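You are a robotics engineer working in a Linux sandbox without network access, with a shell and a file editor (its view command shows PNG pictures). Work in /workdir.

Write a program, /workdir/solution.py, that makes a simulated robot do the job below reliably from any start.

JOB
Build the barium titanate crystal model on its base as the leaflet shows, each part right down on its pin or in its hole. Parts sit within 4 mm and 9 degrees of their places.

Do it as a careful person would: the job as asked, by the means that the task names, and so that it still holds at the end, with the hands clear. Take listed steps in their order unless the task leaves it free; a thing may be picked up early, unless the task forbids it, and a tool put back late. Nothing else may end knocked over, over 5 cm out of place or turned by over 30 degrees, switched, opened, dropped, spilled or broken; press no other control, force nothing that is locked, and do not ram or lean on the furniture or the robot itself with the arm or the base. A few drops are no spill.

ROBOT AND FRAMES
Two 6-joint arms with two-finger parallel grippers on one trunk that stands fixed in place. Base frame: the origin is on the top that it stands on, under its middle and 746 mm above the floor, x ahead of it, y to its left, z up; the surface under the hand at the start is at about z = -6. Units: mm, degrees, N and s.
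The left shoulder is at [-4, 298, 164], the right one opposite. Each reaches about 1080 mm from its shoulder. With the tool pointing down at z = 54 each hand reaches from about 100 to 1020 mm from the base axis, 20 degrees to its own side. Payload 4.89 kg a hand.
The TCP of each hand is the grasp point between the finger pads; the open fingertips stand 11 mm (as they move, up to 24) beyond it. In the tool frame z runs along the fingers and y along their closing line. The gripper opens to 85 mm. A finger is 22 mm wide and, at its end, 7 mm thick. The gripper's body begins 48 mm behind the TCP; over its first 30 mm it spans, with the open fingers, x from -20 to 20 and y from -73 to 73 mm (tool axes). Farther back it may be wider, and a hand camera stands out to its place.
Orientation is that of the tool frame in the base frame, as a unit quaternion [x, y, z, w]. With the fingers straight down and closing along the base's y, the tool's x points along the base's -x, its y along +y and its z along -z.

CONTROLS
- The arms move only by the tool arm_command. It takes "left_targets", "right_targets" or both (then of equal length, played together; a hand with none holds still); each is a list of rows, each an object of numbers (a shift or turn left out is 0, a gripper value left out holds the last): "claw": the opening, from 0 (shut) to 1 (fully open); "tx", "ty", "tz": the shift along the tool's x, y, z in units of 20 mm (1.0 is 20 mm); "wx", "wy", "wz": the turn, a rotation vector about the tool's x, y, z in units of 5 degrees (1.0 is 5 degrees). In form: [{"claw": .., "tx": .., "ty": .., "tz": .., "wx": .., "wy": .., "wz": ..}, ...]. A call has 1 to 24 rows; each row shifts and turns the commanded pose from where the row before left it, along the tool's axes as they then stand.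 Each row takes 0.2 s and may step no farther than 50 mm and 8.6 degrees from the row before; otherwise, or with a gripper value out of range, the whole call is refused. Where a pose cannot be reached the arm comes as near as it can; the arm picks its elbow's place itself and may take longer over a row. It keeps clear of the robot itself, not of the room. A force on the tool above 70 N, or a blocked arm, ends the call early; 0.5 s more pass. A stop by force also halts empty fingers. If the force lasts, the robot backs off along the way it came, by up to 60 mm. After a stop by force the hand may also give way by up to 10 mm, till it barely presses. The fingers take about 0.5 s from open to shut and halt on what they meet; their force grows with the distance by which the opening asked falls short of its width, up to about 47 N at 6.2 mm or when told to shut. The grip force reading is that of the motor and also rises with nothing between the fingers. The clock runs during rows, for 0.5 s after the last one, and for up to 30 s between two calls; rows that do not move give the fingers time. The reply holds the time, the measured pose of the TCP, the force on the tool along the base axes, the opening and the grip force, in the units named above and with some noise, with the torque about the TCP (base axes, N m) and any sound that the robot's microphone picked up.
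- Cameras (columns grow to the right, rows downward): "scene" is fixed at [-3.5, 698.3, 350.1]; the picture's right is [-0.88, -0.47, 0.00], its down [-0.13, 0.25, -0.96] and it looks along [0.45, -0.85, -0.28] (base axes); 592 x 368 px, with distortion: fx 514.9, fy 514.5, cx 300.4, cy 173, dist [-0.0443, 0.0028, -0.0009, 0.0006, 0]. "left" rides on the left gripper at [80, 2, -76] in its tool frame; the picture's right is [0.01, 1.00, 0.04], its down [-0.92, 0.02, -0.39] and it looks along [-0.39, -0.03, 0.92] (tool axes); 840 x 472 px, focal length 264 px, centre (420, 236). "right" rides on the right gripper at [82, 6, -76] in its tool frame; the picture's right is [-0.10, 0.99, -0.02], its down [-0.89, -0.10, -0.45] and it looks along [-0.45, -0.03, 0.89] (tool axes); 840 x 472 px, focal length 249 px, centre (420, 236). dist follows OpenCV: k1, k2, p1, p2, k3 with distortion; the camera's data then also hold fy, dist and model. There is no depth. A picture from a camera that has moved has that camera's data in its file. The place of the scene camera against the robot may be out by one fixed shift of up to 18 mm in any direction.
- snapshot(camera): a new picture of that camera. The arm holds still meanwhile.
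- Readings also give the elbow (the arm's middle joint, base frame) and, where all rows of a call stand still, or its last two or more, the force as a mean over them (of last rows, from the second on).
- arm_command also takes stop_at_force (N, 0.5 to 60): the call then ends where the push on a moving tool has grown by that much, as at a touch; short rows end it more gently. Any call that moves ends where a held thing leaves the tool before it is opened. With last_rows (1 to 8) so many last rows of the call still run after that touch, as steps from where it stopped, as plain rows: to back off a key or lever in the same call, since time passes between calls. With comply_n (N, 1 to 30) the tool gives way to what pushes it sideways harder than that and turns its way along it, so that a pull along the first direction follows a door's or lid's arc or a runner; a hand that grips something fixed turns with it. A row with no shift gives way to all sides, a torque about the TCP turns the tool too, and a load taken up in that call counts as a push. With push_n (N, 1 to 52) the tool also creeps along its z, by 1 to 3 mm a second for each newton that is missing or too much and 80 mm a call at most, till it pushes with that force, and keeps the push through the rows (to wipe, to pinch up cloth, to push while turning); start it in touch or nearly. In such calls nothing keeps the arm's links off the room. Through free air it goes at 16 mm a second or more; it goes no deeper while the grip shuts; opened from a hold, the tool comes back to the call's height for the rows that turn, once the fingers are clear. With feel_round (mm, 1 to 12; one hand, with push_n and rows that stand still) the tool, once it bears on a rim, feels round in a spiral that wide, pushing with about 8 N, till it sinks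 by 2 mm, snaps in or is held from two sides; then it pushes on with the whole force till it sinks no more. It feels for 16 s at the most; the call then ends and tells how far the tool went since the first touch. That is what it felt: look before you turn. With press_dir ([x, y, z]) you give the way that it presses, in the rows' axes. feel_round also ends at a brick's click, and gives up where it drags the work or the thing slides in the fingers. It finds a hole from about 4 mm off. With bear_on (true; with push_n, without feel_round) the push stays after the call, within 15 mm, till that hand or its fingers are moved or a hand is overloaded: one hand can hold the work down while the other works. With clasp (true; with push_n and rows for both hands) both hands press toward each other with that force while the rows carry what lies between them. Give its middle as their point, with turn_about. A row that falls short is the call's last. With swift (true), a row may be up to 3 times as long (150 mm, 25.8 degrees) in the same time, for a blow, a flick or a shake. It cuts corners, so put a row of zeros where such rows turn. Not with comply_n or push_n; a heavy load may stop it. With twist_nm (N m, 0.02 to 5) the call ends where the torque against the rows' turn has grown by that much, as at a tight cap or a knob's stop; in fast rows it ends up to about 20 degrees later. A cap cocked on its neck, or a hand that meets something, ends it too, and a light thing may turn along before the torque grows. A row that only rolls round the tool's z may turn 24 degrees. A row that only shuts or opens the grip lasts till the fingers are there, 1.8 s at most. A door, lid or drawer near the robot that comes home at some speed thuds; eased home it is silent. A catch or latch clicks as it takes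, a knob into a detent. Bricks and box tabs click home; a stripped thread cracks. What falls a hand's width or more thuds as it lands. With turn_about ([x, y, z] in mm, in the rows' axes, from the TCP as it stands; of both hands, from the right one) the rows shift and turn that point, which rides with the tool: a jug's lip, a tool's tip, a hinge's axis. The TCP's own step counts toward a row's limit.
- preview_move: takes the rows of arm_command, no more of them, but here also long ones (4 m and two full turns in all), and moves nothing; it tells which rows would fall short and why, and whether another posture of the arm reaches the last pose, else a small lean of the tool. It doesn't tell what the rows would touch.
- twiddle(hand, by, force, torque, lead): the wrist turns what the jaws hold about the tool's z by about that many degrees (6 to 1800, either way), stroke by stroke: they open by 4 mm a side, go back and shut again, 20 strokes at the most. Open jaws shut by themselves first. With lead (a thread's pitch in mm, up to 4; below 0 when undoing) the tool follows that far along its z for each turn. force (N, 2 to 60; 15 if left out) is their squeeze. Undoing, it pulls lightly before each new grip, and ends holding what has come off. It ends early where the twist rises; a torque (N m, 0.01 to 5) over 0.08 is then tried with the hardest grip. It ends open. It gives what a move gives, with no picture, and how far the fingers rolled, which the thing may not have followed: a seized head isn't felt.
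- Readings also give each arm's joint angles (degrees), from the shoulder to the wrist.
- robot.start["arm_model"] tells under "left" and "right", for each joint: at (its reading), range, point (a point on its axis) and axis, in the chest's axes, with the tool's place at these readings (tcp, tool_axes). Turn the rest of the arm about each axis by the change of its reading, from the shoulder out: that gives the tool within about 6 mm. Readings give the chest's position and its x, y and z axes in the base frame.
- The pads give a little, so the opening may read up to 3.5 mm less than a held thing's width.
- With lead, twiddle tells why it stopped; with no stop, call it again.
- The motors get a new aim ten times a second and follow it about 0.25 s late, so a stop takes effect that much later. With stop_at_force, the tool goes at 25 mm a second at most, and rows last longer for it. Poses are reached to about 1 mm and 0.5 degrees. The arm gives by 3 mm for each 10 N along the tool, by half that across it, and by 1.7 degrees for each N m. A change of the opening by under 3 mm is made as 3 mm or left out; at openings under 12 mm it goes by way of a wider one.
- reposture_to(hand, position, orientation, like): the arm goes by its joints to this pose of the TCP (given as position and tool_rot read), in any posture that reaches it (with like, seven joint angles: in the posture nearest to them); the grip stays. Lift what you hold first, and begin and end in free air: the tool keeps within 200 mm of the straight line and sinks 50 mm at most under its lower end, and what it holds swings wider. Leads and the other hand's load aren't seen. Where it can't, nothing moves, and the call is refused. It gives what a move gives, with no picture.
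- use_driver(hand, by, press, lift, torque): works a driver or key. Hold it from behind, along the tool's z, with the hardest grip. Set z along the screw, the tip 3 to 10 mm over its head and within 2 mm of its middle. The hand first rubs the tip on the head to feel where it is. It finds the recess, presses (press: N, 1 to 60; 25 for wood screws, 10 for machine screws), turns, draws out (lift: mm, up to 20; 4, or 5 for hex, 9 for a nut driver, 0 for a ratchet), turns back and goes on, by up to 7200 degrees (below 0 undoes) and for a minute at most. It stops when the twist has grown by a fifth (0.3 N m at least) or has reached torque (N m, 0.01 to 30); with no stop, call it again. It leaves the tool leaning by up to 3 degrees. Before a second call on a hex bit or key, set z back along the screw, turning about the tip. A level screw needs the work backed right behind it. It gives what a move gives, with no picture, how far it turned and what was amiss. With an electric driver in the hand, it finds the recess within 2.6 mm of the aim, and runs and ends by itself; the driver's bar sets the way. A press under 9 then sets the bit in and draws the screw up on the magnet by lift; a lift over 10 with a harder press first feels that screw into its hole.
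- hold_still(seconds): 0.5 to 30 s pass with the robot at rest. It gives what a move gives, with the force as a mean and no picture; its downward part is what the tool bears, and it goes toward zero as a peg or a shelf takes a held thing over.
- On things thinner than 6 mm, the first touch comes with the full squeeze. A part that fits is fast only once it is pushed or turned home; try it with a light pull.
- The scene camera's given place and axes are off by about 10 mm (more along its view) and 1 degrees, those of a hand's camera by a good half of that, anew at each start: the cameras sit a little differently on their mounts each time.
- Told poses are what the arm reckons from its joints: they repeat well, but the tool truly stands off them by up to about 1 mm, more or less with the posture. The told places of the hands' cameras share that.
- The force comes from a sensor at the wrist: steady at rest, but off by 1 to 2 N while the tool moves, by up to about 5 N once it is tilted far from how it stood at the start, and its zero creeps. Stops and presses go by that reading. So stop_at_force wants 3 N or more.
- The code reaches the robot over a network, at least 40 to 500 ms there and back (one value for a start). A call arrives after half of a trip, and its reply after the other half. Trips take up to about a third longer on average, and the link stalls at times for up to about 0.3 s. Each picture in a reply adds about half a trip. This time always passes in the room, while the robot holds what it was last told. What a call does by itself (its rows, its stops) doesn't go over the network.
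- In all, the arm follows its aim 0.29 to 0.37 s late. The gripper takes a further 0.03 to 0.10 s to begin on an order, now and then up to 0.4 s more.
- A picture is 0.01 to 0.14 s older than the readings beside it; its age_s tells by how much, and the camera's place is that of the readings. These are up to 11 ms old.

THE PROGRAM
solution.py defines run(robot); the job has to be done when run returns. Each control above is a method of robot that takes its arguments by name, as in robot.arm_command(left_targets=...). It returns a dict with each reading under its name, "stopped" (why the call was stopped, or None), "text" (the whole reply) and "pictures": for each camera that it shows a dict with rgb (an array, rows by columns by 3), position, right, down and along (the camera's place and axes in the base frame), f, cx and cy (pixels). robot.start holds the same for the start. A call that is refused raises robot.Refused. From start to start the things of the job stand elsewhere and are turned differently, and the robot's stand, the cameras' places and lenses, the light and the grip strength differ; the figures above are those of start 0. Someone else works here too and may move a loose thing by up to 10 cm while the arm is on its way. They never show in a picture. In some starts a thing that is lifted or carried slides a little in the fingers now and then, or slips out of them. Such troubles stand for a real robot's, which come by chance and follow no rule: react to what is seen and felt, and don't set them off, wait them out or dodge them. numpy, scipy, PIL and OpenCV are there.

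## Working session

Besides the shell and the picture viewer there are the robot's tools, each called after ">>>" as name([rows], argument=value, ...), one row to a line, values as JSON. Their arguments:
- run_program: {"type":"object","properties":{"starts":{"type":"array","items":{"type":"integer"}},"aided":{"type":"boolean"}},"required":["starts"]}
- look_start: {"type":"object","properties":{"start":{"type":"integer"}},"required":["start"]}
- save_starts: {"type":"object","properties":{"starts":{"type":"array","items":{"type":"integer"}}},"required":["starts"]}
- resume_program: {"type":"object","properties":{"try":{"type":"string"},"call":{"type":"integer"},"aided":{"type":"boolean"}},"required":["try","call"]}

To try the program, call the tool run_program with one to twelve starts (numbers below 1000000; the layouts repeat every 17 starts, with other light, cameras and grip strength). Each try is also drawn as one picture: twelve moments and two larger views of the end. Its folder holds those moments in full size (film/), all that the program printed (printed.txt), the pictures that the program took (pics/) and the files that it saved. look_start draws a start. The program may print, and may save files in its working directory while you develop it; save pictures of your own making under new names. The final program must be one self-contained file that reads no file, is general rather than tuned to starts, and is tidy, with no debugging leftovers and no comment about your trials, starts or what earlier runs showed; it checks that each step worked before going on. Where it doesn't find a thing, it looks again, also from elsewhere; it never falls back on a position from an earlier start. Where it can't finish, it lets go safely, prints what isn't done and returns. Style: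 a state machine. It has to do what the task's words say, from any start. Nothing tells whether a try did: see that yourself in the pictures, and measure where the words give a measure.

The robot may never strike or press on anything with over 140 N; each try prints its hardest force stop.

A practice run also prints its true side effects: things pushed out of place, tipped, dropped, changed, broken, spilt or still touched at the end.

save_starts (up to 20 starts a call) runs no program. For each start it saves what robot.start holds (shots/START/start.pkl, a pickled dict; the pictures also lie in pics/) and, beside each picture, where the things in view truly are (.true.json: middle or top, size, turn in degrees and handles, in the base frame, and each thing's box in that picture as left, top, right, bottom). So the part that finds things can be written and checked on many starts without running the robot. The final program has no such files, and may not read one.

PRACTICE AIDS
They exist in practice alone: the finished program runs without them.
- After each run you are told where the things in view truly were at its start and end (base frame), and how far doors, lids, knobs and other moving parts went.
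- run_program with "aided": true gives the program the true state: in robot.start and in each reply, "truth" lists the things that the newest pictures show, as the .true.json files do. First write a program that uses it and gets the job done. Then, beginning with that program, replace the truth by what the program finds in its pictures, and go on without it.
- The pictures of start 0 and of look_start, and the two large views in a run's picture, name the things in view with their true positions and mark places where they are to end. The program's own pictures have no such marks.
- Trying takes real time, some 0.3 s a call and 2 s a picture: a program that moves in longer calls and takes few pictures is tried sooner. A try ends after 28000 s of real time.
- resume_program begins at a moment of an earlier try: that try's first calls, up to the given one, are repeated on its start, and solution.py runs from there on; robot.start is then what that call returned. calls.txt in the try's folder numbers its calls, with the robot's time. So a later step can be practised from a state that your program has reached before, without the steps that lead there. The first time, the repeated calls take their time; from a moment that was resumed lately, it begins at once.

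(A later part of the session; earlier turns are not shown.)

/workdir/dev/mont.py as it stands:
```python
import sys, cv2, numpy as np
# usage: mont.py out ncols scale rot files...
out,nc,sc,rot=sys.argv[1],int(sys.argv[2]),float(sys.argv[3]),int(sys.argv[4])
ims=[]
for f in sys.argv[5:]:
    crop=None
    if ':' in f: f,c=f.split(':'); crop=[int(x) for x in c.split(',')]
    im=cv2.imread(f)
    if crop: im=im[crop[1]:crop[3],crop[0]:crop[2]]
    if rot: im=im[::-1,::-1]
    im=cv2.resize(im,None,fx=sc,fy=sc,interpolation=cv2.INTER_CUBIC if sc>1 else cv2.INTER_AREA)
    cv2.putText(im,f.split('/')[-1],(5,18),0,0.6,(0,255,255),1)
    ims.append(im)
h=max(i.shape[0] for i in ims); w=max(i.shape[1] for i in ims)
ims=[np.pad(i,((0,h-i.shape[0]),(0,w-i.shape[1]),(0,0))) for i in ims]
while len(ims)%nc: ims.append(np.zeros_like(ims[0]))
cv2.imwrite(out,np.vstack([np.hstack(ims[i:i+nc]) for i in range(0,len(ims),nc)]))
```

>>> run_program(starts=[0], aided=true)

```text
start 0: the program ran to its end; ended at 205 s after 127 calls; force stops 0; side effects: none; picture: runs/003_start0/film.png
truly, at the start (base frame, mm): crystal model base middle [344.0, -85.0, 12.0], turned -90.0 degrees; green ball middle [235.0, 273.0, 20.0], turned -36.0 degrees; green ball middle [289.0, 253.0, 20.0], turned -168.0 degrees; corner rod middle [245.0, -411.0, 59.0], turned -99.0 degrees; green ball middle [217.0, 212.0, 20.0], turned 51.0 degrees; green ball middle [318.0, 184.0, 20.0], turned 60.0 degrees; corner rod middle [299.0, -413.0, 59.0], turned -134.0 degrees; green ball middle [306.0, 138.0, 20.0], turned -27.0 degrees; corner rod middle [350.0, -392.0, 59.0], turned 59.0 degrees; green ball middle [307.0, 69.0, 20.0], turned -97.0 degrees; corner rod middle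 [426.0, -401.0, 60.0], turned -94.0 degrees; stalked red ball middle [242.0, -466.0, 47.0], turned 173.0 degrees; stalked red ball middle [291.0, -452.0, 47.0], turned -66.0 degrees; stalked red ball middle [337.0, -452.0, 47.0], turned -102.0 degrees; stalked red ball middle [412.0, -475.0, 47.0], turned 101.0 degrees; drilled red ball middle [375.0, 281.0, 17.0], turned 122.0 degrees
truly, at the end (base frame, mm): crystal model base middle [344.0, -85.0, 12.0], turned -90.0 degrees; green ball middle [235.0, 273.0, 20.0], turned -36.0 degrees; green ball middle [289.0, 253.0, 20.0], turned -168.0 degrees; corner rod middle [245.0, -411.0, 59.0], turned -99.0 degrees; green ball middle [217.0, 212.0, 20.0], turned 51.0 degrees; green ball middle [318.0, 184.0, 20.0], turned 60.0 degrees; corner rod middle [299.0, -413.0, 59.0], turned -134.0 degrees; green ball middle [236.0, 137.0, 20.0], turned -59.0 degrees; green ball middle [306.0, 138.0, 20.0], turned -27.0 degrees; corner rod middle [350.0, -392.0, 59.0], turned 59.0 degrees; green ball middle [237.0, 69.0, 20.0], turned 38.0 degrees; green ball middle [307.0, 69.0, 20.0], turned -97.0 degrees; corner rod middle [426.0, -401.0, 60.0], turned -94.0 degrees; stalked red ball middle [242.0, -466.0, 47.0], turned 173.0 degrees; stalked red ball middle [291.0, -452.0, 47.0], turned -66.0 degrees; stalked red ball middle [337.0, -452.0, 47.0], turned -102.0 degrees
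-0.2  0.2] [-0.2  -0.11  0.33] F [-0.6  0.2 -0.5] w 85.2 None t 94.4 []
left go [391.6 -57.5 135. ] -> [390.9 -57.7 135. ] err [-0.7 -0.2  0. ] [-0.14  0.09 -0.1 ] F [ 0.1 -0.2  0.3] w 85.2 None t 100.0 []
left go [351.8 -40.7 125. ] -> [352.  -40.4 125. ] err [0.2 0.3 0. ] [ 0.07 -0.09 -0.34] F [ 0.  -0.3  0.5] w 85.2 None t 104.6 []
left go [349.2 -55.5  85. ] -> [348.8 -55.6  85.2] err [-0.4 -0.1  0.2] [ 0.03 -0.12 -0.03] F [0.2 0.  0.2] w 85.2 None t 108.6 []
left go [344 -85 220] -> [344.4 -85.2 220.1] err [ 0.4 -0.2  0.1] [0.   0.11 0.11] F [-0.6  0.2  0.8] w 85.2 None t 113.9 []
left go [320 200 260] -> [319.3 199.5 259.1] err [-0.7 -0.5 -0.9] [0.23 0.11 0.11] F [0.3 0.  0.8] w 85.2 None t 118.6 []
0.6 51.2 0.0 122.3
0.4 34.5 0.1 126.3
0.15 12.5 0.1 130.0
0 0.0 33.5 133.9
right go [389. -85. 125.] -> [388.9 -85.  125.2] err [-0.1  0.   0.2] [0.23 0.11 0.  ] F [ 1.  -0.9  0.1] w 85.2 None t 141.0 []
right go [374. -85.  85.] -> [374.2 -84.7  84.6] err [ 0.2  0.3 -0.4] [-0.09  0.3   0.13] F [ 1.3 -1.5  0.6] w 85.2 None t 144.8 []
right go [379.4 -42.9 135. ] -> [378.8 -42.8 135. ] err [-0.6  0.1  0. ] [ 0.33 -0.19 -0.05] F [-0.1  0.1  1.1] w 85.2 None t 149.6 []
right go [336.2 -40.7 125. ] -> [336.1 -40.6 125. ] err [-0.1  0.1  0. ] [ 0.32  0.03 -0.23] F [ 1.1 -0.2  0.4] w 85.2 None t 154.2 []
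right go [338.8 -55.5  85. ] -> [338.4 -55.6  84.8] err [-0.4 -0.1 -0.2] [-0.15  0.13 -0.02] F [ 0.9 -1.   0.4] w 85.2 None t 158.1 []
right go [296.4 -57.5 135. ] -> [296.9 -57.5 135.7] err [0.5 0.  0.7] [ 0.02 -0.36  0.06] F [ 1.3 -0.5  0.2] w 85.2 None t 162.8 []
right go [371.5 -37.4 135. ] -> [371.7 -37.3 135. ] err [0.2 0.1 0. ] [ 0.21  0.05 -0.07] F [-0.1 -0.2  0.5] w 85.2 None t 168.3 []
right go [ 391.6 -112.5  135. ] -> [ 391.6 -113.   135.4] err [-0.  -0.5  0.4] [ 0.04  0.11 -0.05] F [ 0.2 -0.3  0.7] w 85.2 None t 173.9 []
right go [ 351.8 -129.3  125. ] -> [ 352.2 -129.1  124.6] err [ 0.4  0.2 -0.4] [-0.1   0.24  0.02] F [ 1.4 -0.5  0. ] w 85.2 None t 178.6 []
right go [ 349.2 -114.5   85. ] -> [ 349.3 -114.2   85.6] err [0.1 0.3 0.6] [ 0.1  -0.1  -0.15] F [ 0.1 -0.6  1.1] w 85.2 None t 182.4 []
right go [344 -85 220] -> [344.  -85.1 219.8] err [ 0.  -0.1 -0.2] [-0.11  0.23  0.  ] F [ 0.2 -1.  -0.3] w 85.2 None t 187.9 []
right go [ 330 -380  260] -> [ 330.4 -379.8  260.3] err [0.4 0.2 0.3] [ 0.11 -0.11  0.  ] F [ 0.6 -0.3  0.1] w 85.2 None t 192.8 []
0.6 51.2 0.2 197.1
0.4 34.0 0.2 198.8
0.15 13.2 0.1 200.8
0 0.0 35.6 202.5
real 139.81572580337524
```

```bash
cd /workdir; ls runs runs/003*; cut -c1-200 runs/003*/printed.txt | head -60
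```

```text
runs:
002_start0
003_start0

runs/003_start0:
calls.txt
film
film.png
log.pkl
pics
printed.txt
solution.py
left go [560 -16 330] -> [559.6 -15.9 329.5] err [-0.4  0.1 -0.5] [ 0.   -0.11 -0.11] F [0.4 0.9 0.6] w 85.2 None t 1.4 []
left go [344 -85 200] -> [343.3 -84.7 200.9] err [-0.7  0.3  0.9] [-0.11 -0.11 -0.11] F [1.  0.1 0.4] w 85.2 None t 3.8 []
zero [343.6 -84.6 201. ] [0. 1. 0. 0.] [0.9 0.1 0.4] 5.2
zero [343.6 -84.6 201. ] [0. 1. 0. 0.] [1.  0.  0.4] 6.5
zero [343.6 -84.6 201. ] [0. 1. 0. 0.] [ 0.9 -0.1  0.4] 7.9
hold [343.6 -84.6 201. ] [ 1.1 -0.1  0.5]
tx 0.2 [0. 0. 0.] [0. 1. 0. 0.] [1.2 0.1 0.4] 11.1
tx 0.2 [0. 0. 0.] [0. 1. 0. 0.] [1.2 0.1 0.4] 12.6
tx 0.2 [0. 0. 0.] [0. 1. 0. 0.] [1.  0.1 0.4] 13.9
tx -0.2 [0.  0.  0.1] [0. 1. 0. 0.] [1.  0.1 0.6] 15.3
tx 0.5 [0. 0. 0.] [0. 1. 0. 0.] [1.  0.  0.5] 16.6
tx 0.5 [-1.2 -0.6 -0.3] [0. 1. 0. 0.] [1.  0.  0.4] 18.0
tx -0.5 [0. 0. 0.] [0. 1. 0. 0.] [1.  0.1 0.7] 19.3
tx 1 [0. 0. 0.] [0. 1. 0. 0.] [0.8 0.  0.4] 20.7
tx 1 [-1.3  0.2  0.3] [0. 1. 0. 0.] [0.8 0.8 0.7] 22.1
tx -1 [ 1.  -0.2 -0.4] [-0.001  1.     0.     0.   ] [0.3 0.6 0.3] 23.4
tx 3 [-3.2  0.4  0.1] [0. 1. 0. 0.] [ 0.2 -0.1  0.8] 24.8
tx 3 [-2.4 -0.1  0. ] [0. 1. 0. 0.] [ 0.7 -0.7  0.7] 26.1
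tx -3 [2.1 0.  0.1] [0. 1. 0. 0.] [ 0.3 -0.1  0.6] 27.4
tx 10 [-9.8 -0.1 -0.3] [0.    1.    0.    0.001] [0.5 0.3 0.9] 28.8
tx 10 [-9.9  0.1  0.1] [-0.001  1.     0.     0.001] [0.8 0.1 0.8] 30.1
tx -10 [10.4 -0.2  0. ] [0. 1. 0. 0.] [-0.1  0.2  1.2] 31.5
tx -10 [10.   0.6 -0.3] [0. 1. 0. 0.] [0.2 0.3 1.3] 32.8
tx 30 [-29.9  -0.1   0.6] [-0.001  1.     0.     0.001] [0.2 0.1 0.7] 34.2
tx -30 [29.1 -0.4  0. ] [ 0.     1.     0.    -0.001] [0.2 0.  1.2] 35.5
tz 10 [  0.4   0.4 -10.1] [0. 1. 0. 0.] [ 0.3 -0.1  1.1] 37.3
tz 10 [ 0.2 -0.6 -9.6] [0. 1. 0. 0.] [ 0.3 -0.1  0.4] 39.0
tz -10 [-0.3  0.3  9.7] [0. 1. 0. 0.] [ 0.6 -0.1  0. ] 40.7
tz -10 [ 0.1 -0.1 10.2] [0. 1. 0. 0.] [ 0.1 -0.1  0.2] 42.5
tz 30 [ -0.1   0.2 -30.2] [0. 1. 0. 0.] [0.1 0.3 1. ] 44.2
tz -30 [ 0.1 -0.1 29.9] [0. 1. 0. 0.] [0.3 0.3 1. ] 46.0
tzs 10 [ -0.1  -0.1 -10.2] [0. 1. 0. 0.] [0.5 0.7 0.6] 49.1
tzs 10 [ 0.3 -0.3 -9.8] [0. 1. 0. 0.] [-0.2  0.2  1.1] 52.3
tzs -10 [-0.3  0.4 10.3] [0. 1. 0. 0.] [ 0.  -0.3  0.5] 55.5
tzs -10 [ 0.1 -0.2  9.7] [0. 1. 0. 0.] [ 0.6 -0.4  0.7] 58.6
tzs 30 [  0.1  -0.1 -29.9] [0. 1. 0. 0.] [ 0.2 -0.1  1. ] 61.8
tzs -30 [-0.2 -0.3 29.8] [0. 1. 0. 0.] [ 0.7 -0.1  0.3] 64.9
left go [389. -85. 125.] -> [388.7 -84.7 125.3] err [-0.3  0.3  0.3] [0.   0.11 0.  ] F [0.1 0.  0.6] w 85.2 None t 66.7 []
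left go [374. -85.  85.] -> [374.4 -84.4  85.2] err [0.4 0.6 0.2] [0.   0.08 0.  ] F [-0.1  0.4  1.9] w 85.2 None t 70.5 []
left go [ 379.4 -127.1  135. ] -> [ 378.9 -126.9  134. ] err [-0.5  0.2 -1. ] [0.09 0.23 0.36] F [-0.2  0.1 -0.4] w 85.2 None t 75.3 []
left go [ 336.2 -129.3  125. ] -> [ 336.4 -130.   125.3] err [ 0.2 -0.7  0.3] [-0.18 -0.15  0.14] F [0.4 0.2 0.8] w 85.2 None t 79.9 []
left go [ 338.8 -114.5   85. ] -> [ 339.3 -115.3   85. ] err [ 0.5 -0.8  0. ] [-0.2  -0.02  0.01] F [ 0.  -0.5  1.5] w 85.2 None t 83.8 []
left go [ 296.4 -112.5  135. ] -> [ 296.  -112.   135.4] err [-0.4  0.5  0.4] [ 0.    0.01 -0.09] F [-0.1  0.4  0.8] w 85.2 None t 88.8 []
left go [ 371.5 -132.6  135. ] -> [ 371.2 -132.8  135.2] err [-0.3 -0.2  0.2] [-0.2  -0.11  0.33] F [-0.6  0.2 -0.5] w 85.2 None t 94.4 []
left go [391.6 -57.5 135. ] -> [390.9 -57.7 135. ] err [-0.7 -0.2  0. ] [-0.14  0.09 -0.1 ] F [ 0.1 -0.2  0.3] w 85.2 None t 100.0 []
left go [351.8 -40.7 125. ] -> [352.  -40.4 125. ] err [0.2 0.3 0. ] [ 0.07 -0.09 -0.34] F [ 0.  -0.3  0.5] w 85.2 None t 104.6 []
left go [349.2 -55.5  85. ] -> [348.8 -55.6  85.2] err [-0.4 -0.1  0.2] [ 0.03 -0.12 -0.03] F [0.2 0.  0.2] w 85.2 None t 108.6 []
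left go [344 -85 220] -> [344.4 -85.2 220.1] err [ 0.4 -0.2  0.1] [0.   0.11 0.11] F [-0.6  0.2  0.8] w 85.2 None t 113.9 []
left go [320 200 260] -> [319.3 199.5 259.1] err [-0.7 -0.5 -0.9] [0.23 0.11 0.11] F [0.3 0.  0.8] w 85.2 None t 118.6 []
0.6 51.2 0.0 122.3
0.4 34.5 0.1 126.3
0.15 12.5 0.1 130.0
0 0.0 33.5 133.9
right go [389. -85. 125.] -> [388.9 -85.  125.2] err [-0.1  0.   0.2] [0.23 0.11 0.  ] F [ 1.  -0.9  0.1] w 85.2 None t 141.0 []
right go [374. -85.  85.] -> [374.2 -84.7  84.6] err [ 0.2  0.3 -0.4] [-0.09  0.3   0.13] F [ 1.3 -1.5  0.6] w 85.2 None t 144.8 []
right go [379.4 -42.9 135. ] -> [378.8 -42.8 135. ] err [-0.6  0.1  0. ] [ 0.33 -0.19 -0.05] F [-0.1  0.1  1.1] w 85.2 None t 149.6 []
right go [336.2 -40.7 125. ] -> [336.1 -40.6 125. ] err [-0.1  0.1  0. ] [ 0.32  0.03 -0.23] F [ 1.1 -0.2  0.4] w 85.2 None t 154.2 []
right go [338.8 -55.5  85. ] -> [338.4 -55.6  84.8] err [-0.4 -0.1 -0.2] [-0.15  0.13 -0.02] F [ 0.9 -1.   0.4] w 85.2 None t 158.1 []
right go [296.4 -57.5 135. ] -> [296.9 -57.5 135.7] err [0.5 0.  0.7] [ 0.02 -0.36  0.06] F [ 1.3 -0.5  0.2] w 85.2 None t 162.8 []
right go [371.5 -37.4 135. ] -> [371.7 -37.3 135. ] err [0.2 0.1 0. ] [ 0.21  0.05 -0.07] F [-0.1 -0.2  0.5] w 85.2 None t 168.3 []
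```

```bash
cd /workdir
cat > dev/cal0.py <<'EOF'
import pickle, numpy as np, cv2, sys
from scipy.spatial.transform import Rotation as Rot
from scipy.ndimage import map_coordinates, gaussian_filter1d
from scipy.optimize import least_squares
np.set_printoptions(precision=3,suppress=True,linewidth=150)
class V:
    def __init__(s,p):
        s.rgb=p['rgb']; s.R=np.array([p['right'],p['down'],p['along']]); s.C=np.array(p['position']); s.f=p['f']; s.c=np.array([p['cx']-.5,p['cy']-.5])
        s.g=cv2.cvtColor(s.rgb,cv2.COLOR_RGB2GRAY).astype(np.float32)
    def proj(s,P,c):
        X=(P-s.C)@s.R.T
        X=Rot.from_rotvec(np.radians(c[3:6])).apply(X-c[:3])
        u=X[:,:2]/X[:,2:]
        u=u*(1+c[7]/100*(u**2).sum(1,keepdims=True))
        return u*s.f*(1+c[6]/100)+s.c+c[8:10]
def model(b):
    # b: x,y,z,yaw,half cell,half plate
    P=[];T=[];K=[]
    for k in range(4):
        a=np.radians(b[3]+90*k); n=np.array([np.cos(a),np.sin(a),0]); t=np.array([-n[1],n[0],0])
        for u in np.r_[-.8:-.29:.1,.3:.81:.1]:
            P.append(b[:3]+b[4]*(n+u*t)); T.append(t); K.append(0)
        for u in np.r_[-.9:.91:.15]:
            P.append(b[:3]+b[5]*(n+u*t)); T.append(t); K.append(1)
    return np.array(P),np.array(T),np.array(K)
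def measure(v,c,b,rng):
    P,T,K=model(b); u=v.proj(P,c); t=v.proj(P+T,c)-u; t/=np.linalg.norm(t,axis=1,keepdims=True); n=np.c_[t[:,1],-t[:,0]]
    cen=v.proj(b[None,:3],c); n*=np.sign(((u-cen)*n).sum(1))[:,None]
    s=np.arange(-rng-3,rng+3.01,.25)
    q=u[:,None,None]+s[None,:,None,None]*n[:,None,None]+np.arange(-3,3.1)[None,None,:,None]*t[:,None,None]
    pr=map_coordinates(v.g,[q[...,1],q[...,0]],order=1,mode='nearest').mean(2)
    sc=np.where(K[:,None]==0,gaussian_filter1d(pr,7,axis=1,order=2),-gaussian_filter1d(pr,3,axis=1,order=1))
    i=sc[:,12:-12].argmax(1)+12; r=np.arange(len(i))
    a,m,z=sc[r,i-1],sc[r,i],sc[r,i+1]
    d=s[i]+.25*np.clip((a-z)/(2*(a-2*m+z)-1e-9),-1,1)
    ok=(u[:,0]>8)&(u[:,0]<832)&(u[:,1]>8)&(u[:,1]<290)&(abs(d)<rng-.3)
    return u+d[:,None]*n,n,ok
def calib(vs,b,free):
    c=np.zeros(11); b=np.array(b,float)
    for rng in (14,6,3,2):
        M=[measure(v,c,b,rng) for v in vs]
        def res(x,split=False):
            c=np.zeros(11); c[free]=x[6:]; P,T,K=model(x[:6])
            r=[(((v.proj(P,c)-m)*n).sum(1)+K*c[10])[ok] for v,(m,n,ok) in zip(vs,M)]
            return r if split else np.concatenate(r)
        o=least_squares(res,np.r_[b,c[free]],loss='cauchy',f_scale=rng/8); b=o.x[:6]; c[free]=o.x[6:]
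    print('base',b,'\ncam',c,'\n med',np.array([np.median(abs(r)) for r in res(o.x,True)]))
    for v,(m,n,ok) in zip(vs,M):
        def r1(d):
            P,T,K=model(b); return (((v.proj(P+d,c)-m)*n).sum(1)+K*c[10])[ok]
        o=least_squares(r1,np.zeros(3),loss='cauchy',f_scale=.2); v.d=o.x; v.e=np.median(abs(o.fun))
    return b,c
if __name__=='__main__':
    log=pickle.load(open(sys.argv[1],'rb'))
    out={}
    for side in ('left','right'):
        vs=[V(l['pic']) for l in log if l['side']==side and l['tag']=='base']
        for free in (list(range(11)),[0,1,2,3,4,5,6,10],[0,1,2,3,4,5,10]):
            out[side]=calib(vs,[344,-85,16,0,60,90],free)
        print(np.array([np.r_[v.d,v.e] for v in vs]))
    pickle.dump(out,open('tmp/cal0.pkl','wb'))
EOF
python3 dev/cal0.py runs/003_start0/log.pkl
```

```text
base [344.518 -84.89   13.615  -0.394  58.371  87.85 ] 
cam [-0.49  -0.647 -6.45   1.135  0.282 -0.006 -1.388 -0.432  0.4    1.215  1.824] 
 med [0.14  0.178 0.096 0.208 0.16  0.102 0.134 0.071 0.104 0.157 0.081]
base [344.467 -84.909  13.961  -0.617  58.638  87.731] 
cam [-0.996 -0.457 -6.423  0.887  0.288 -0.239 -1.999  0.     0.     0.     2.14 ] 
 med [0.163 0.356 0.076 0.287 0.195 0.146 0.13  0.161 0.272 0.134 0.105]
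base [344.518 -84.882  13.052  -0.431  57.706  87.047] 
cam [-0.351 -0.983 -6.191  0.824  0.374 -0.032  0.     0.     0.     0.     1.612] 
 med [0.134 0.365 0.053 0.12  0.172 0.101 0.143 0.071 0.194 0.229 0.095]
[[-0.041 -0.026  0.018  0.116]
 [ 0.065  0.127 -0.112  0.236]
 [-0.066  0.037 -0.029  0.04 ]
 [-0.025 -0.058  0.175  0.136]
 [ 0.034  0.028  0.034  0.166]
 [-0.166 -0.102 -0.173  0.097]
 [-0.008  0.07  -0.183  0.112]
 [-0.004 -0.004  0.137  0.071]
 [ 0.08   0.05   0.089  0.163]
 [ 0.003 -0.031 -0.019  0.229]
 [ 0.038 -0.029  0.007  0.095]]
base [344.255 -84.866  13.964  -0.587  58.663  88.402] 
cam [-2.425 -7.695  1.083  0.028  0.217 -0.113 -1.83  -0.493 -0.325  0.803  1.834] 
 med [0.111 0.144 0.087 0.13  0.21  0.089 0.136 0.104 0.17  0.213 0.079]
base [344.233 -84.88   14.387  -0.571  58.832  88.397] 
cam [-2.292 -7.477  0.858 -0.149  0.185 -0.08  -2.235  0.     0.     0.     1.734] 
 med [0.106 0.044 0.083 0.284 0.149 0.104 0.152 0.102 0.324 0.212 0.092]
base [344.288 -84.864  13.149  -0.487  57.787  87.276] 
cam [-2.569 -8.171  1.404 -0.235  0.101 -0.018  0.     0.     0.     0.     1.569] 
 med [0.149 0.306 0.084 0.232 0.243 0.101 0.102 0.123 0.203 0.215 0.134]
[[ 0.151 -0.044  0.016  0.093]
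 [-0.068  0.022  0.016  0.26 ]
 [ 0.022 -0.056  0.009  0.071]
 [ 0.073  0.063  0.017  0.191]
 [-0.123  0.    -0.055  0.315]
 [-0.031 -0.059 -0.021  0.091]
 [-0.095  0.015  0.032  0.096]
 [ 0.024  0.078 -0.166  0.056]
 [-0.099  0.054  0.105  0.129]
 [ 0.044 -0.016 -0.004  0.207]
 [ 0.015 -0.016  0.278  0.121]]
```

```bash
cd /workdir && cat > dev/t1.py <<'EOF'
import sys; sys.path.insert(0,'dev')
from cal0 import *
log=pickle.load(open('runs/003_start0/log.pkl','rb')); out=pickle.load(open('tmp/cal0.pkl','rb'))
b,c=out['left']
vs=[V(l['pic']) for l in log if l['side']=='left' and l['tag']=='base']
for i in (0,1,10):
    v=vs[i]; m,n,ok=measure(v,c,b,4); P,T,K=model(b); r=((v.proj(P,c)-m)*n).sum(1)
    for k in (0,1): print(i,k,np.where(ok,r,np.nan)[K==k].round(1).reshape(4,-1))
EOF
python3 dev/t1.py
```

```text
0 0 [[-0.2 -0.3 -0.1  0.1  0.1 -0.2 -0.2  0.   0.2  0.  -0.2 -0.1]
 [ 0.2  0.2  0.2  0.3  0.3  0.2  0.3  0.3  0.3  0.3  0.3  0.3]
 [ 2.4  2.4  2.4  2.3  2.2 -0.  -0.   2.2  0.   2.   2.   1.9]
 [ 0.2  0.1  0.1  0.2  0.2  0.2  0.   0.1  0.1 -0.   0.1  0. ]]
0 1 [[-1.7 -2.  -1.7 -1.9 -1.7 -1.9 -1.6 -1.9 -1.6 -1.8 -1.6 -1.8 -1.5]
 [-1.5 -1.5 -1.5 -1.6 -1.6 -1.6 -1.7 -1.7 -1.7 -1.8 -1.8 -1.8 -1.9]
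 [-1.3 -1.3 -1.2 -1.4 -1.6 -1.5 -1.8 -1.8 -1.8 -1.9 -1.9 -1.9 -1.9]
 [-1.9 -1.8 -1.8 -1.7 -1.7 -1.7 -1.6 -1.6 -1.7 -1.6 -1.6 -1.6 -1.6]]
1 0 [[-0.4 -0.2 -0.4 -0.5 -0.4 -0.2 -0.4 -0.4 -0.2 -0.  -0.2 -0.4]
 [ 0.3  0.4  0.4  0.4  0.4  1.7  2.6 -1.4 -1.5 -1.6 -1.8 -1.9]
 [ 0.1  0.1  0.1  0.  -0.  -0.   0.1  0.2  0.2  0.1  0.1  0.1]
 [-0.9 -0.9 -0.7 -0.6 -0.5 -0.4  1.8  0.9  0.7  0.7  0.7  0.6]]
1 1 [[-1.8 -1.7 -1.7 -1.6 -1.6 -1.6 -1.5 -1.6 -1.5 -1.6 -1.4 -1.6 -1.3]
 [-1.2 -1.2 -1.2 -1.3 -1.3 -1.5 -1.5 -1.6 -1.7 -1.8 -1.9 -2.1  nan]
 [ nan  nan  nan  nan  nan  nan  nan  nan  nan  nan  nan  nan  nan]
 [ nan -1.2 -1.1 -1.2 -1.2 -1.2 -1.2 -1.1 -1.1 -1.1 -1.1 -1.2 -1. ]]
10 0 [[-0.2 -0.1  0.   0.  -0.1 -0.2  0.  -0.1 -0.2 -0.2 -0.2 -0.1]
 [-0.1 -0.1 -0.1 -0.1 -0.1 -0.  -0.1 -0.1 -0.1 -0.1 -0.1 -0.1]
 [ 0.1  0.1  0.1  0.1  0.1  0.1  0.1  0.1  0.1  0.1  0.1  0.1]
 [-0.2 -0.3 -0.3 -0.2 -0.2 -0.3 -0.2 -0.3 -0.3 -0.2 -0.2 -0.3]]
10 1 [[-1.6 -1.4 -1.5 -1.6 -1.4 -1.3 -1.6 -1.4 -1.3 -1.5 -1.4 -1.3 -1.4]
 [-1.5 -1.5 -1.5 -1.5 -1.5 -1.5 -1.5 -1.6 -1.6 -1.6 -1.6 -1.7 -1.7]
 [-1.8 -1.7 -1.6 -1.5 -1.6 -1.5 -1.7 -1.8 -1.9 -1.8 -1.7 -1.6 -1.7]
 [-1.7 -1.7 -1.6 -1.6 -1.7 -1.6 -1.6 -1.5 -1.5 -1.5 -1.5 -1.5 -1.4]]
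```

```bash
cd /workdir && cat > dev/t2.py <<'EOF'
import json, numpy as np
for s in range(17):
    th={}
    for c in ('scene','left','right'):
        for t in json.load(open(f'shots/{s}/pics/000_{c}.true.json'))['things']: th[(t['name'],tuple(t['centre']))]=t
    P=np.array([t['centre'] for t in th.values()]); N=[t['name'] for t in th.values()]
    dl=np.hypot(P[:,0]-60,P[:,1]-420); dr=np.hypot(P[:,0]-60,P[:,1]+420)
    D=np.hypot(*(P[:,None,:2]-P[None,:,:2]).T)+np.eye(len(P))*999
    def md(a,b): return min(D[i,j] for i in range(len(N)) for j in range(len(N)) if N[i].startswith(a) and N[j].startswith(b))
    print(s,'x',P[:,0].min(),P[:,0].max(),'y',P[:,1].min(),P[:,1].max(),'dl %.0f dr %.0f'%(dl.min(),dr.min()),N[dr.argmin()][:6],'gg %.0f rr %.0f ss %.0f rs %.0f'%(md('green','green'),md('corner','corner'),md('stalk','stalk'),md('stalk','corner')),'tilt',max(t['tilt'] for t in th.values()))
EOF
python3 dev/t2.py
```

```text
0 x 217.0 426.0 y -475.0 281.0 dl 229 dr 185 corner gg 48 rr 54 ss 46 rs 40 tilt 0
1 x 201.0 425.0 y -462.0 172.0 dl 332 dr 144 green  gg 50 rr 45 ss 40 rs 41 tilt 0
2 x 190.0 433.0 y -422.0 338.0 dl 171 dr 218 stalke gg 49 rr 47 ss 42 rs 61 tilt 0
3 x 247.0 409.0 y -366.0 410.0 dl 206 dr 195 stalke gg 48 rr 28 ss 36 rs 39 tilt 0
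4 x 170.0 368.0 y -523.0 249.0 dl 272 dr 144 stalke gg 46 rr 31 ss 58 rs 49 tilt 0
5 x 206.0 431.0 y -387.0 368.0 dl 212 dr 316 green  gg 49 rr 60 ss 41 rs 65 tilt 0
6 x 258.0 443.0 y -508.0 291.0 dl 268 dr 306 green  gg 45 rr 58 ss 40 rs 40 tilt 0
7 x 236.0 432.0 y -366.0 419.0 dl 181 dr 303 green  gg 52 rr 32 ss 59 rs 56 tilt 0
8 x 187.0 367.0 y -511.0 215.0 dl 267 dr 137 corner gg 45 rr 37 ss 41 rs 62 tilt 0
9 x 247.0 383.0 y -547.0 236.0 dl 272 dr 201 corner gg 48 rr 31 ss 43 rs 30 tilt 0
10 x 221.0 448.0 y -419.0 201.0 dl 323 dr 161 green  gg 47 rr 43 ss 36 rs 53 tilt 0
11 x 251.0 494.0 y -456.0 352.0 dl 234 dr 340 green  gg 55 rr 49 ss 52 rs 34 tilt 0
12 x 243.0 465.0 y -474.0 291.0 dl 229 dr 217 stalke gg 51 rr 57 ss 64 rs 62 tilt 0
13 x 237.0 465.0 y -388.0 399.0 dl 192 dr 228 stalke gg 47 rr 41 ss 50 rs 63 tilt 0
14 x 210.0 421.0 y -377.0 252.0 dl 271 dr 165 green  gg 53 rr 34 ss 60 rs 58 tilt 0
15 x 241.0 451.0 y -436.0 299.0 dl 269 dr 186 green  gg 46 rr 37 ss 65 rs 56 tilt 0
16 x 196.0 387.0 y -522.0 257.0 dl 277 dr 142 corner gg 56 rr 46 ss 61 rs 61 tilt 0
```

>>> save_starts(starts=[17,34,18,1700])

```text
shots/17: start.pkl, pics/000_scene.true.json, pics/000_right.true.json, pics/000_left.true.json
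shots/34: start.pkl, pics/000_scene.true.json, pics/000_right.true.json, pics/000_left.true.json
shots/18: start.pkl, pics/000_scene.true.json, pics/000_right.true.json, pics/000_left.true.json
shots/1700: start.pkl, pics/000_scene.true.json, pics/000_right.true.json, pics/000_left.true.json
```

```bash
cd /workdir && python3 -c "
import json,pickle
for s in (0,17,34,1700,1,18):
    t=json.load(open(f'shots/{s}/pics/000_scene.true.json'))['things']
    d=pickle.load(open(f'shots/{s}/start.pkl','rb'))
    print(s,d['left_position'],[(x['centre'],x['size'][0]) for x in t[:4]])
"; python3 dev/mont.py tmp/a.png 3 0.7 1 shots/{17,34,1700}/pics/000_right.png shots/{17,34,1700}/pics/000_left.png
```

```text
0 [606.0, -16.0, 266.1] [([344.0, -85.0, 12.0], 195.0), ([235.0, 273.0, 20.0], 35.0), ([289.0, 253.0, 20.0], 35.0), ([245.0, -411.0, 59.0], 13.0)]
17 [387.3, -32.0, 330.6] [([344.0, -85.0, 12.0], 195.0), ([235.0, 273.0, 20.0], 35.0), ([289.0, 253.0, 20.0], 35.0), ([245.0, -411.0, 59.0], 13.0)]
34 [388.1, -10.3, 343.0] [([344.0, -85.0, 12.0], 195.0), ([235.0, 273.0, 20.0], 35.0), ([289.0, 253.0, 20.0], 35.0), ([245.0, -411.0, 59.0], 13.0)]
1700 [474.7, -25.6, 281.9] [([344.0, -85.0, 12.0], 195.0), ([235.0, 273.0, 20.0], 35.0), ([289.0, 253.0, 20.0], 35.0), ([245.0, -411.0, 59.0], 13.0)]
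1 [539.4, 155.4, 329.4] [([331.0, -85.0, 15.0], 187.0), ([237.0, -239.0, 23.0], 33.0), ([309.0, -267.0, 23.0], 33.0), ([270.0, 163.0, 62.0], 12.0)]
18 [546.0, 129.9, 245.1] [([331.0, -85.0, 15.0], 187.0), ([237.0, -239.0, 23.0], 33.0), ([309.0, -267.0, 23.0], 33.0), ([270.0, 163.0, 62.0], 12.0)]
```

View /workdir/tmp/a.png

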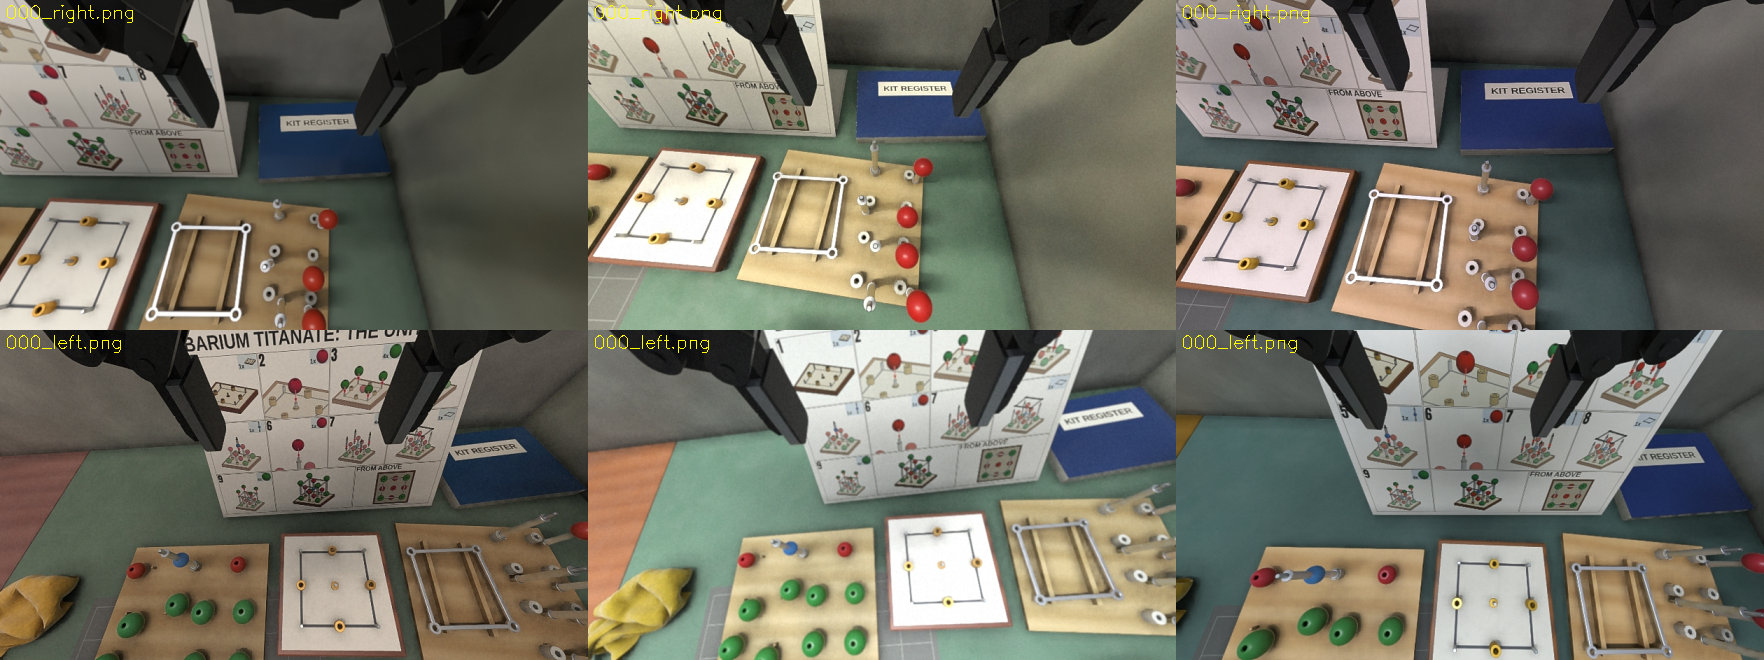

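```bash
cd /workdir && mkdir -p dev/src && cat > dev/src/10_geom.py <<'EOF'
import cv2
import numpy as np
from scipy.ndimage import gaussian_filter1d
from scipy.optimize import least_squares
from scipy.spatial.transform import Rotation

UP = np.array([0.0, 0.0, 1.0])


# ---------------------------------------------------------------- geometry

def norm(v):
    return np.linalg.norm(v, axis=-1)


def unit(v):
    v = np.asarray(v, float)
    return v / np.maximum(norm(v)[..., None], 1e-9)


def turn(rotvec):
    """Rotation matrix of a rotation vector in degrees."""
    return Rotation.from_rotvec(rotvec, degrees=True).as_matrix()


def rotvec_of(matrix):
    return Rotation.from_matrix(matrix).as_rotvec(degrees=True)


def heading(degrees):
    a = np.radians(degrees)
    return np.stack([np.cos(a), np.sin(a), np.zeros_like(a)], -1)


def bearing(v):
    return np.degrees(np.arctan2(v[1], v[0]))


def wrap(degrees, period=360.0):
    return (degrees + period / 2) % period - period / 2


def angle_between(a, b):
    return np.degrees(np.arctan2(norm(np.cross(a, b)), np.dot(a, b)))


def swing(a, b):
    """The least rotation that takes direction a to direction b."""
    return turn(unit(np.cross(a, b)) * angle_between(a, b))


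def across(axis):
    """Two unit vectors square to an axis and to each other."""
    first = unit(np.cross(axis, [0.28, 0.94, 0.19]))
    return first, np.cross(axis, first)


def tool_axes(yaw, pitch=0.0):
    """Tool pointing down; at yaw 0 its camera is on the robot's side, and pitch raises the camera."""
    return turn([0, 0, yaw]) @ np.diag([-1.0, 1.0, -1.0]) @ turn([0, pitch, 0])


def tool_yaw(axes):
    return wrap(bearing(axes[:, 1]) - 90.0)


def peak(scores, margin=1):
    """Sub-sample place and height of the greatest value in each row."""
    i = scores[:, margin:-margin].argmax(1) + margin
    rows = np.arange(len(i))
    before, top, after = scores[rows, i - 1], scores[rows, i], scores[rows, i + 1]
    return i + np.clip((before - after) / np.minimum(2 * (before - 2 * top + after), -1e-9), -1, 1), top


EOF
cat > dev/src/20_view.py <<'EOF'
# ---------------------------------------------------------------- pictures

GREY = np.array([0.299, 0.587, 0.114])


class Mount:
    """How a hand camera really sits against its told place: shift (mm), turn (degrees), zoom (%)."""

    def __init__(self):
        self.set(np.zeros(7))

    def set(self, error):
        self.error = np.array(error, float)
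        self.shift, self.rotation, self.zoom = self.error[:3], turn(self.error[3:6]), 1 + self.error[6] / 100


class View:
    """One picture of a hand camera with its corrected place."""

    def __init__(self, picture, mount):
        self.rgb = np.asarray(picture["rgb"], np.float32)
        self.told_axes = np.array([picture["right"], picture["down"], picture["along"]], float)
        self.told_eye = np.array(picture["position"], float)
        self.told_focal = picture["f"]
        self.middle = np.array([picture["cx"], picture["cy"]]) - 0.5
        self.size = np.array(self.rgb.shape[1::-1])
        self.mount = mount

    @property
    def eye(self):
        return self.told_eye + self.mount.shift @ self.told_axes

    @property
    def axes(self):
        return self.mount.rotation @ self.told_axes

    @property
    def focal(self):
        return self.told_focal * self.mount.zoom

    def project(self, points):
        local = (points - self.eye) @ self.axes.T
        return local[..., :2] / np.maximum(local[..., 2:], 1e-3) * self.focal + self.middle

    def rays(self, pixels):
        flat = (np.asarray(pixels, float) - self.middle) / self.focal
        return unit(np.concatenate([flat, np.ones_like(flat[..., :1])], -1) @ self.axes)

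    def on_level(self, pixels, z):
        rays = self.rays(pixels)
        return self.eye + rays * (z - self.eye[2]) / np.minimum(rays[..., 2:], -1e-3)

    def inside(self, pixels, margin=4):
        return ((pixels > margin) & (pixels < self.size - 1 - margin)).all(-1)

    def sample(self, pixels, image=None):
        image = self.rgb if image is None else image
        grid = np.clip(pixels, -9, 9999).astype(np.float32).reshape(len(pixels), -1, 2)
        values = cv2.remap(image, grid, None, cv2.INTER_LINEAR, borderMode=cv2.BORDER_REPLICATE)
        return values.reshape(pixels.shape[:-1] + image.shape[2:])

    def normals(self, points, tangents, outward):
        """Pixels of points on an outline, and the outline's outward normals in the picture."""
        pixels = self.project(points)
        along = unit(self.project(points + 0.1 * tangents) - pixels)
        normals = along[:, ::-1] * [1, -1]
        side = ((self.project(points + 0.1 * outward) - pixels) * normals).sum(1)
        return pixels, normals * np.where(side < 0, -1, 1)[:, None]

    def profiles(self, pixels, normals, offsets, spread):
        """Colours along each normal, averaged over a few pixels to its sides."""
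        aside = np.arange(-spread, spread + 1)[:, None] * (normals[:, ::-1] * [1, -1])[:, None, None]
        return self.sample(pixels[:, None, None] + offsets[:, None, None] * normals[:, None, None] + aside).mean(2)

    def edges(self, pixels, normals, reach, shade, spread=2):
        """Where shade(colour) falls most steeply along each normal: the pixels, and how steeply."""
        offsets = np.arange(-reach - 3, reach + 3.01, 0.25)
        fall = -4 * gaussian_filter1d(shade(self.profiles(pixels, normals, offsets, spread)), 3, axis=1, order=1)
        place, steepness = peak(fall, 12)
        offset = offsets[0] + 0.25 * place
        found = pixels + offset[:, None] * normals
        return found, np.where((abs(offset) < reach - 0.2) & self.inside(found), steepness, 0.0)


EOF
cat > dev/cal1.py <<'EOF'
import pickle,sys
for f in ('10_geom','20_view'): exec(open(f'dev/src/{f}.py').read())
np.set_printoptions(precision=3,suppress=True,linewidth=150)
def model(b):
    P=[];T=[];O=[]
    for k in range(4):
        n=heading(b[3]+90*k); t=np.cross(UP,n)
        for u in np.r_[-.8:-.29:.1,.3:.81:.1]:
            for s in (-1,1):
                P.append(b[:3]+b[4]*(n+u*t)+s*b[6]*n+b[7]*UP); T.append(t); O.append(-s*n)
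        for u in np.r_[-.9:.91:.1]:
            P.append(b[:3]+b[5]*(n+u*t)); T.append(t); O.append(n)
    return np.array(P),np.array(T),np.array(O)
def calib(vs,m,b,free,ex=(0,)):
    b=np.array(b,float); m.set(np.zeros(7)); e=np.zeros(3); ex=list(ex)
    for rng in (14,6,3,2):
        M=[]
        for v in vs:
            u,n=v.normals(*model(b)); q,s=v.edges(u,n,rng,lambda c:c@GREY); M.append((q,n,(s>6)&(q[:,1]<290)))
        def res(x,split=False):
            c=np.zeros(7); c[free]=x[8:8+len(free)]; m.set(c); P=model(x[:8])[0]; e[ex]=x[8+len(free):]
            r=[(((v.project(P)+e[1:]-q)*n).sum(1)+e[0])[ok] for v,(q,n,ok) in zip(vs,M)]
            return r if split else np.concatenate(r)
        o=least_squares(res,np.r_[b,m.error[free],e[ex]],loss='cauchy',f_scale=rng/10); b=o.x[:8]
    print('base',b,'\ncam',m.error,e,'\n med',np.array([np.median(abs(r)) for r in res(o.x,True)]))
    D=[]
    for v,(q,n,ok) in zip(vs,M):
        P=model(b)[0]
        o=least_squares(lambda d:(((v.project(P+d)+e[1:]-q)*n).sum(1)+e[0])[ok],np.zeros(3),loss='cauchy',f_scale=.2); D.append(np.r_[o.x,np.median(abs(o.fun))])
    return b,m.error,np.array(D)
log=pickle.load(open(sys.argv[1],'rb'))
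out={}
for side in ('left','right'):
    m=Mount()
    vs=[View(l['pic'],m) for l in log if l['side']==side and l['tag']=='base']
    for free,ex in ((list(range(7)),(0,1,2)),(list(range(7)),(0,)),(list(range(6)),(0,))):
        out[side]=calib(vs,m,[344,-85,14,0,58.4,89,1.2,0],free,ex)
    print(out[side][2].T)
pickle.dump(out,open('tmp/cal0.pkl','wb'))
EOF
python3 dev/cal1.py runs/003_start0/log.pkl
```

```text
base [344.494 -84.888  14.577  -0.532  58.542  89.719   1.966  -0.135] 
cam [ -0.743   0.197 -10.842   0.714   0.305  -0.141  -0.053] [ 0.152  0.123 -0.065] 
 med [0.073 0.146 0.142 0.138 0.103 0.083 0.155 0.151 0.078 0.086 0.068]
base [344.494 -84.888  14.56   -0.551  58.518  89.681   1.966  -0.135] 
cam [ -0.751   0.186 -10.836   0.724   0.33   -0.158  -0.014] [0.154 0.    0.   ] 
 med [0.079 0.147 0.142 0.14  0.095 0.082 0.156 0.152 0.078 0.088 0.069]
base [344.494 -84.888  14.551  -0.55   58.509  89.667   1.965  -0.134] 
cam [ -0.75    0.176 -10.825   0.725   0.33   -0.157   0.   ] [0.153 0.    0.   ] 
 med [0.079 0.147 0.143 0.139 0.096 0.082 0.156 0.153 0.079 0.088 0.066]
[[-0.008  0.097 -0.091 -0.085  0.058 -0.065  0.073  0.263 -0.022  0.019 -0.019]
 [-0.026  0.067  0.082 -0.058  0.038 -0.096  0.125 -0.007 -0.04  -0.009  0.031]
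 [-0.094 -0.043  0.157  0.185  0.09  -0.033 -0.141  0.131 -0.073 -0.023 -0.289]
 [ 0.06   0.103  0.057  0.052  0.083  0.062  0.063  0.056  0.1    0.075  0.08 ]]
base [344.247 -84.859  14.816  -0.586  58.454  89.547   1.974  -0.159] 
cam [-2.46  -7.102 -2.761 -0.298  0.211 -0.124  0.05 ] [ 0.23  -0.363 -0.069] 
 med [0.128 0.076 0.089 0.15  0.098 0.052 0.082 0.125 0.208 0.094 0.077]
base [344.248 -84.86   14.8    -0.511  58.439  89.509   1.978  -0.176] 
cam [-2.451 -7.128 -2.771 -0.282  0.126 -0.06   0.088] [0.235 0.    0.   ] 
 med [0.137 0.082 0.094 0.141 0.107 0.067 0.083 0.126 0.202 0.074 0.079]
base [344.247 -84.859  14.861  -0.514  58.492  89.587   1.98   -0.183] 
cam [-2.446 -7.067 -2.834 -0.285  0.127 -0.064  0.   ] [0.236 0.    0.   ] 
 med [0.134 0.08  0.096 0.149 0.103 0.064 0.082 0.132 0.194 0.079 0.077]
[[ 0.169 -0.039  0.179  0.137 -0.123  0.093 -0.054  0.054 -0.215 -0.006 -0.028]
 [-0.054 -0.02   0.017 -0.036  0.021 -0.133  0.093  0.165  0.037 -0.028 -0.035]
 [-0.102  0.077 -0.101 -0.134 -0.102  0.261 -0.041  0.054  0.104 -0.031  0.095]
 [ 0.081  0.069  0.062  0.068  0.067  0.057  0.063  0.057  0.073  0.077  0.077]]
```

```bash
cd /workdir
cat > dev/util.py <<'EOF'
import pickle,sys,json,glob,os
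for f in sorted(glob.glob('/workdir/dev/src/*.py')): exec(compile(open(f).read(),f,'exec'))
np.set_printoptions(precision=2,suppress=True,linewidth=170)
def loadpic(path,mount):
    p=json.load(open(path.replace('.png','.json'))); p['rgb']=cv2.imread(path)[...,::-1].copy(); return View(p,mount)
def mounts0():
    o=pickle.load(open('/workdir/tmp/cal0.pkl','rb')); M={}
    for s in o: M[s]=Mount(); M[s].set(o[s][1][:len(M[s].error)])
    return M
def side_rect(v,p,z0,z1,w=22,sc=8,k=1.0):
    d=np.array(p,float)-v.eye; d[2]=0; t=np.cross(unit(d),UP)
    us=np.arange(-w,w,1/sc); zs=np.arange(z1,z0,-1/sc)
    P=np.array(p)+k*(us[None,:,None]*t+zs[:,None,None]*UP)
    im=cv2.remap(v.rgb,v.project(P).astype(np.float32),None,cv2.INTER_CUBIC).clip(0,255).astype(np.uint8)
    for z in range(int(np.ceil(z0)),int(z1)+1):
        y=int(round((z1-z)*sc)); cv2.line(im,(0,y),(14 if z%5==0 else 5,y),(255,255,0),1)
        if z%5==0: cv2.putText(im,str(z),(16,y+4),0,.4,(255,255,0),1); im[min(y,len(im)-1),::8]=(255,255,0)
    for u in range(-w,w+1):
        x=int(round((u+w)*sc)); cv2.line(im,(x,0),(x,14 if u%5==0 else 5),(255,255,0),1)
        if u%5==0: im[::8,min(x,im.shape[1]-1)]=(255,255,0) if u else (255,0,255)
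    return im
def top_rect(v,c,w,sc=4,grid=10):
    us=np.arange(-w,w,1/sc); P=np.array(c,float)-us[:,None,None]*np.array([1,0,0])-us[None,:,None]*np.array([0,1,0])
    im=cv2.remap(v.rgb,v.project(P).astype(np.float32),None,cv2.INTER_CUBIC).clip(0,255).astype(np.uint8)
    for u in range(-(w//grid)*grid,w,grid):
        x=int(round((u+w)*sc)); im[::6,x]=(255,255,0); im[x,::6]=(255,255,0)
        if u%(2*grid)==0: cv2.putText(im,str(int(c[1]-u)),(x-12,10),0,.35,(255,0,255),1); cv2.putText(im,str(int(c[0]-u)),(0,x+3),0,.35,(255,0,255),1)
    return im
def save(ims,path='tmp/a.png',nc=99):
    rows=[ims[i:i+nc] for i in range(0,len(ims),nc)]; R=[]
    for r in rows:
        h=max(i.shape[0] for i in r); R.append(np.hstack([np.pad(i,((0,h-i.shape[0]),(0,2),(0,0))) for i in r]))
    w=max(r.shape[1] for r in R)
    cv2.imwrite(path,np.vstack([np.pad(r,((0,2),(0,w-r.shape[1]),(0,0))) for r in R])[...,::-1].astype(np.uint8))
EOF
cat > dev/t3.py <<'EOF'
exec(open('dev/util.py').read())
M=mounts0(); P='runs/002_start0/pics/'
a=loadpic(P+'040_right.png',M['right']); b=loadpic(P+'030_left.png',M['left']); c=loadpic(P+'037_right.png',M['right'])
save([top_rect(a,[340,-280,20],100,3),top_rect(c,[340,-280,20],100,3),top_rect(b,[380,150,17],100,3)])
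EOF
python3 dev/t3.py
```

```text
(no output)
```

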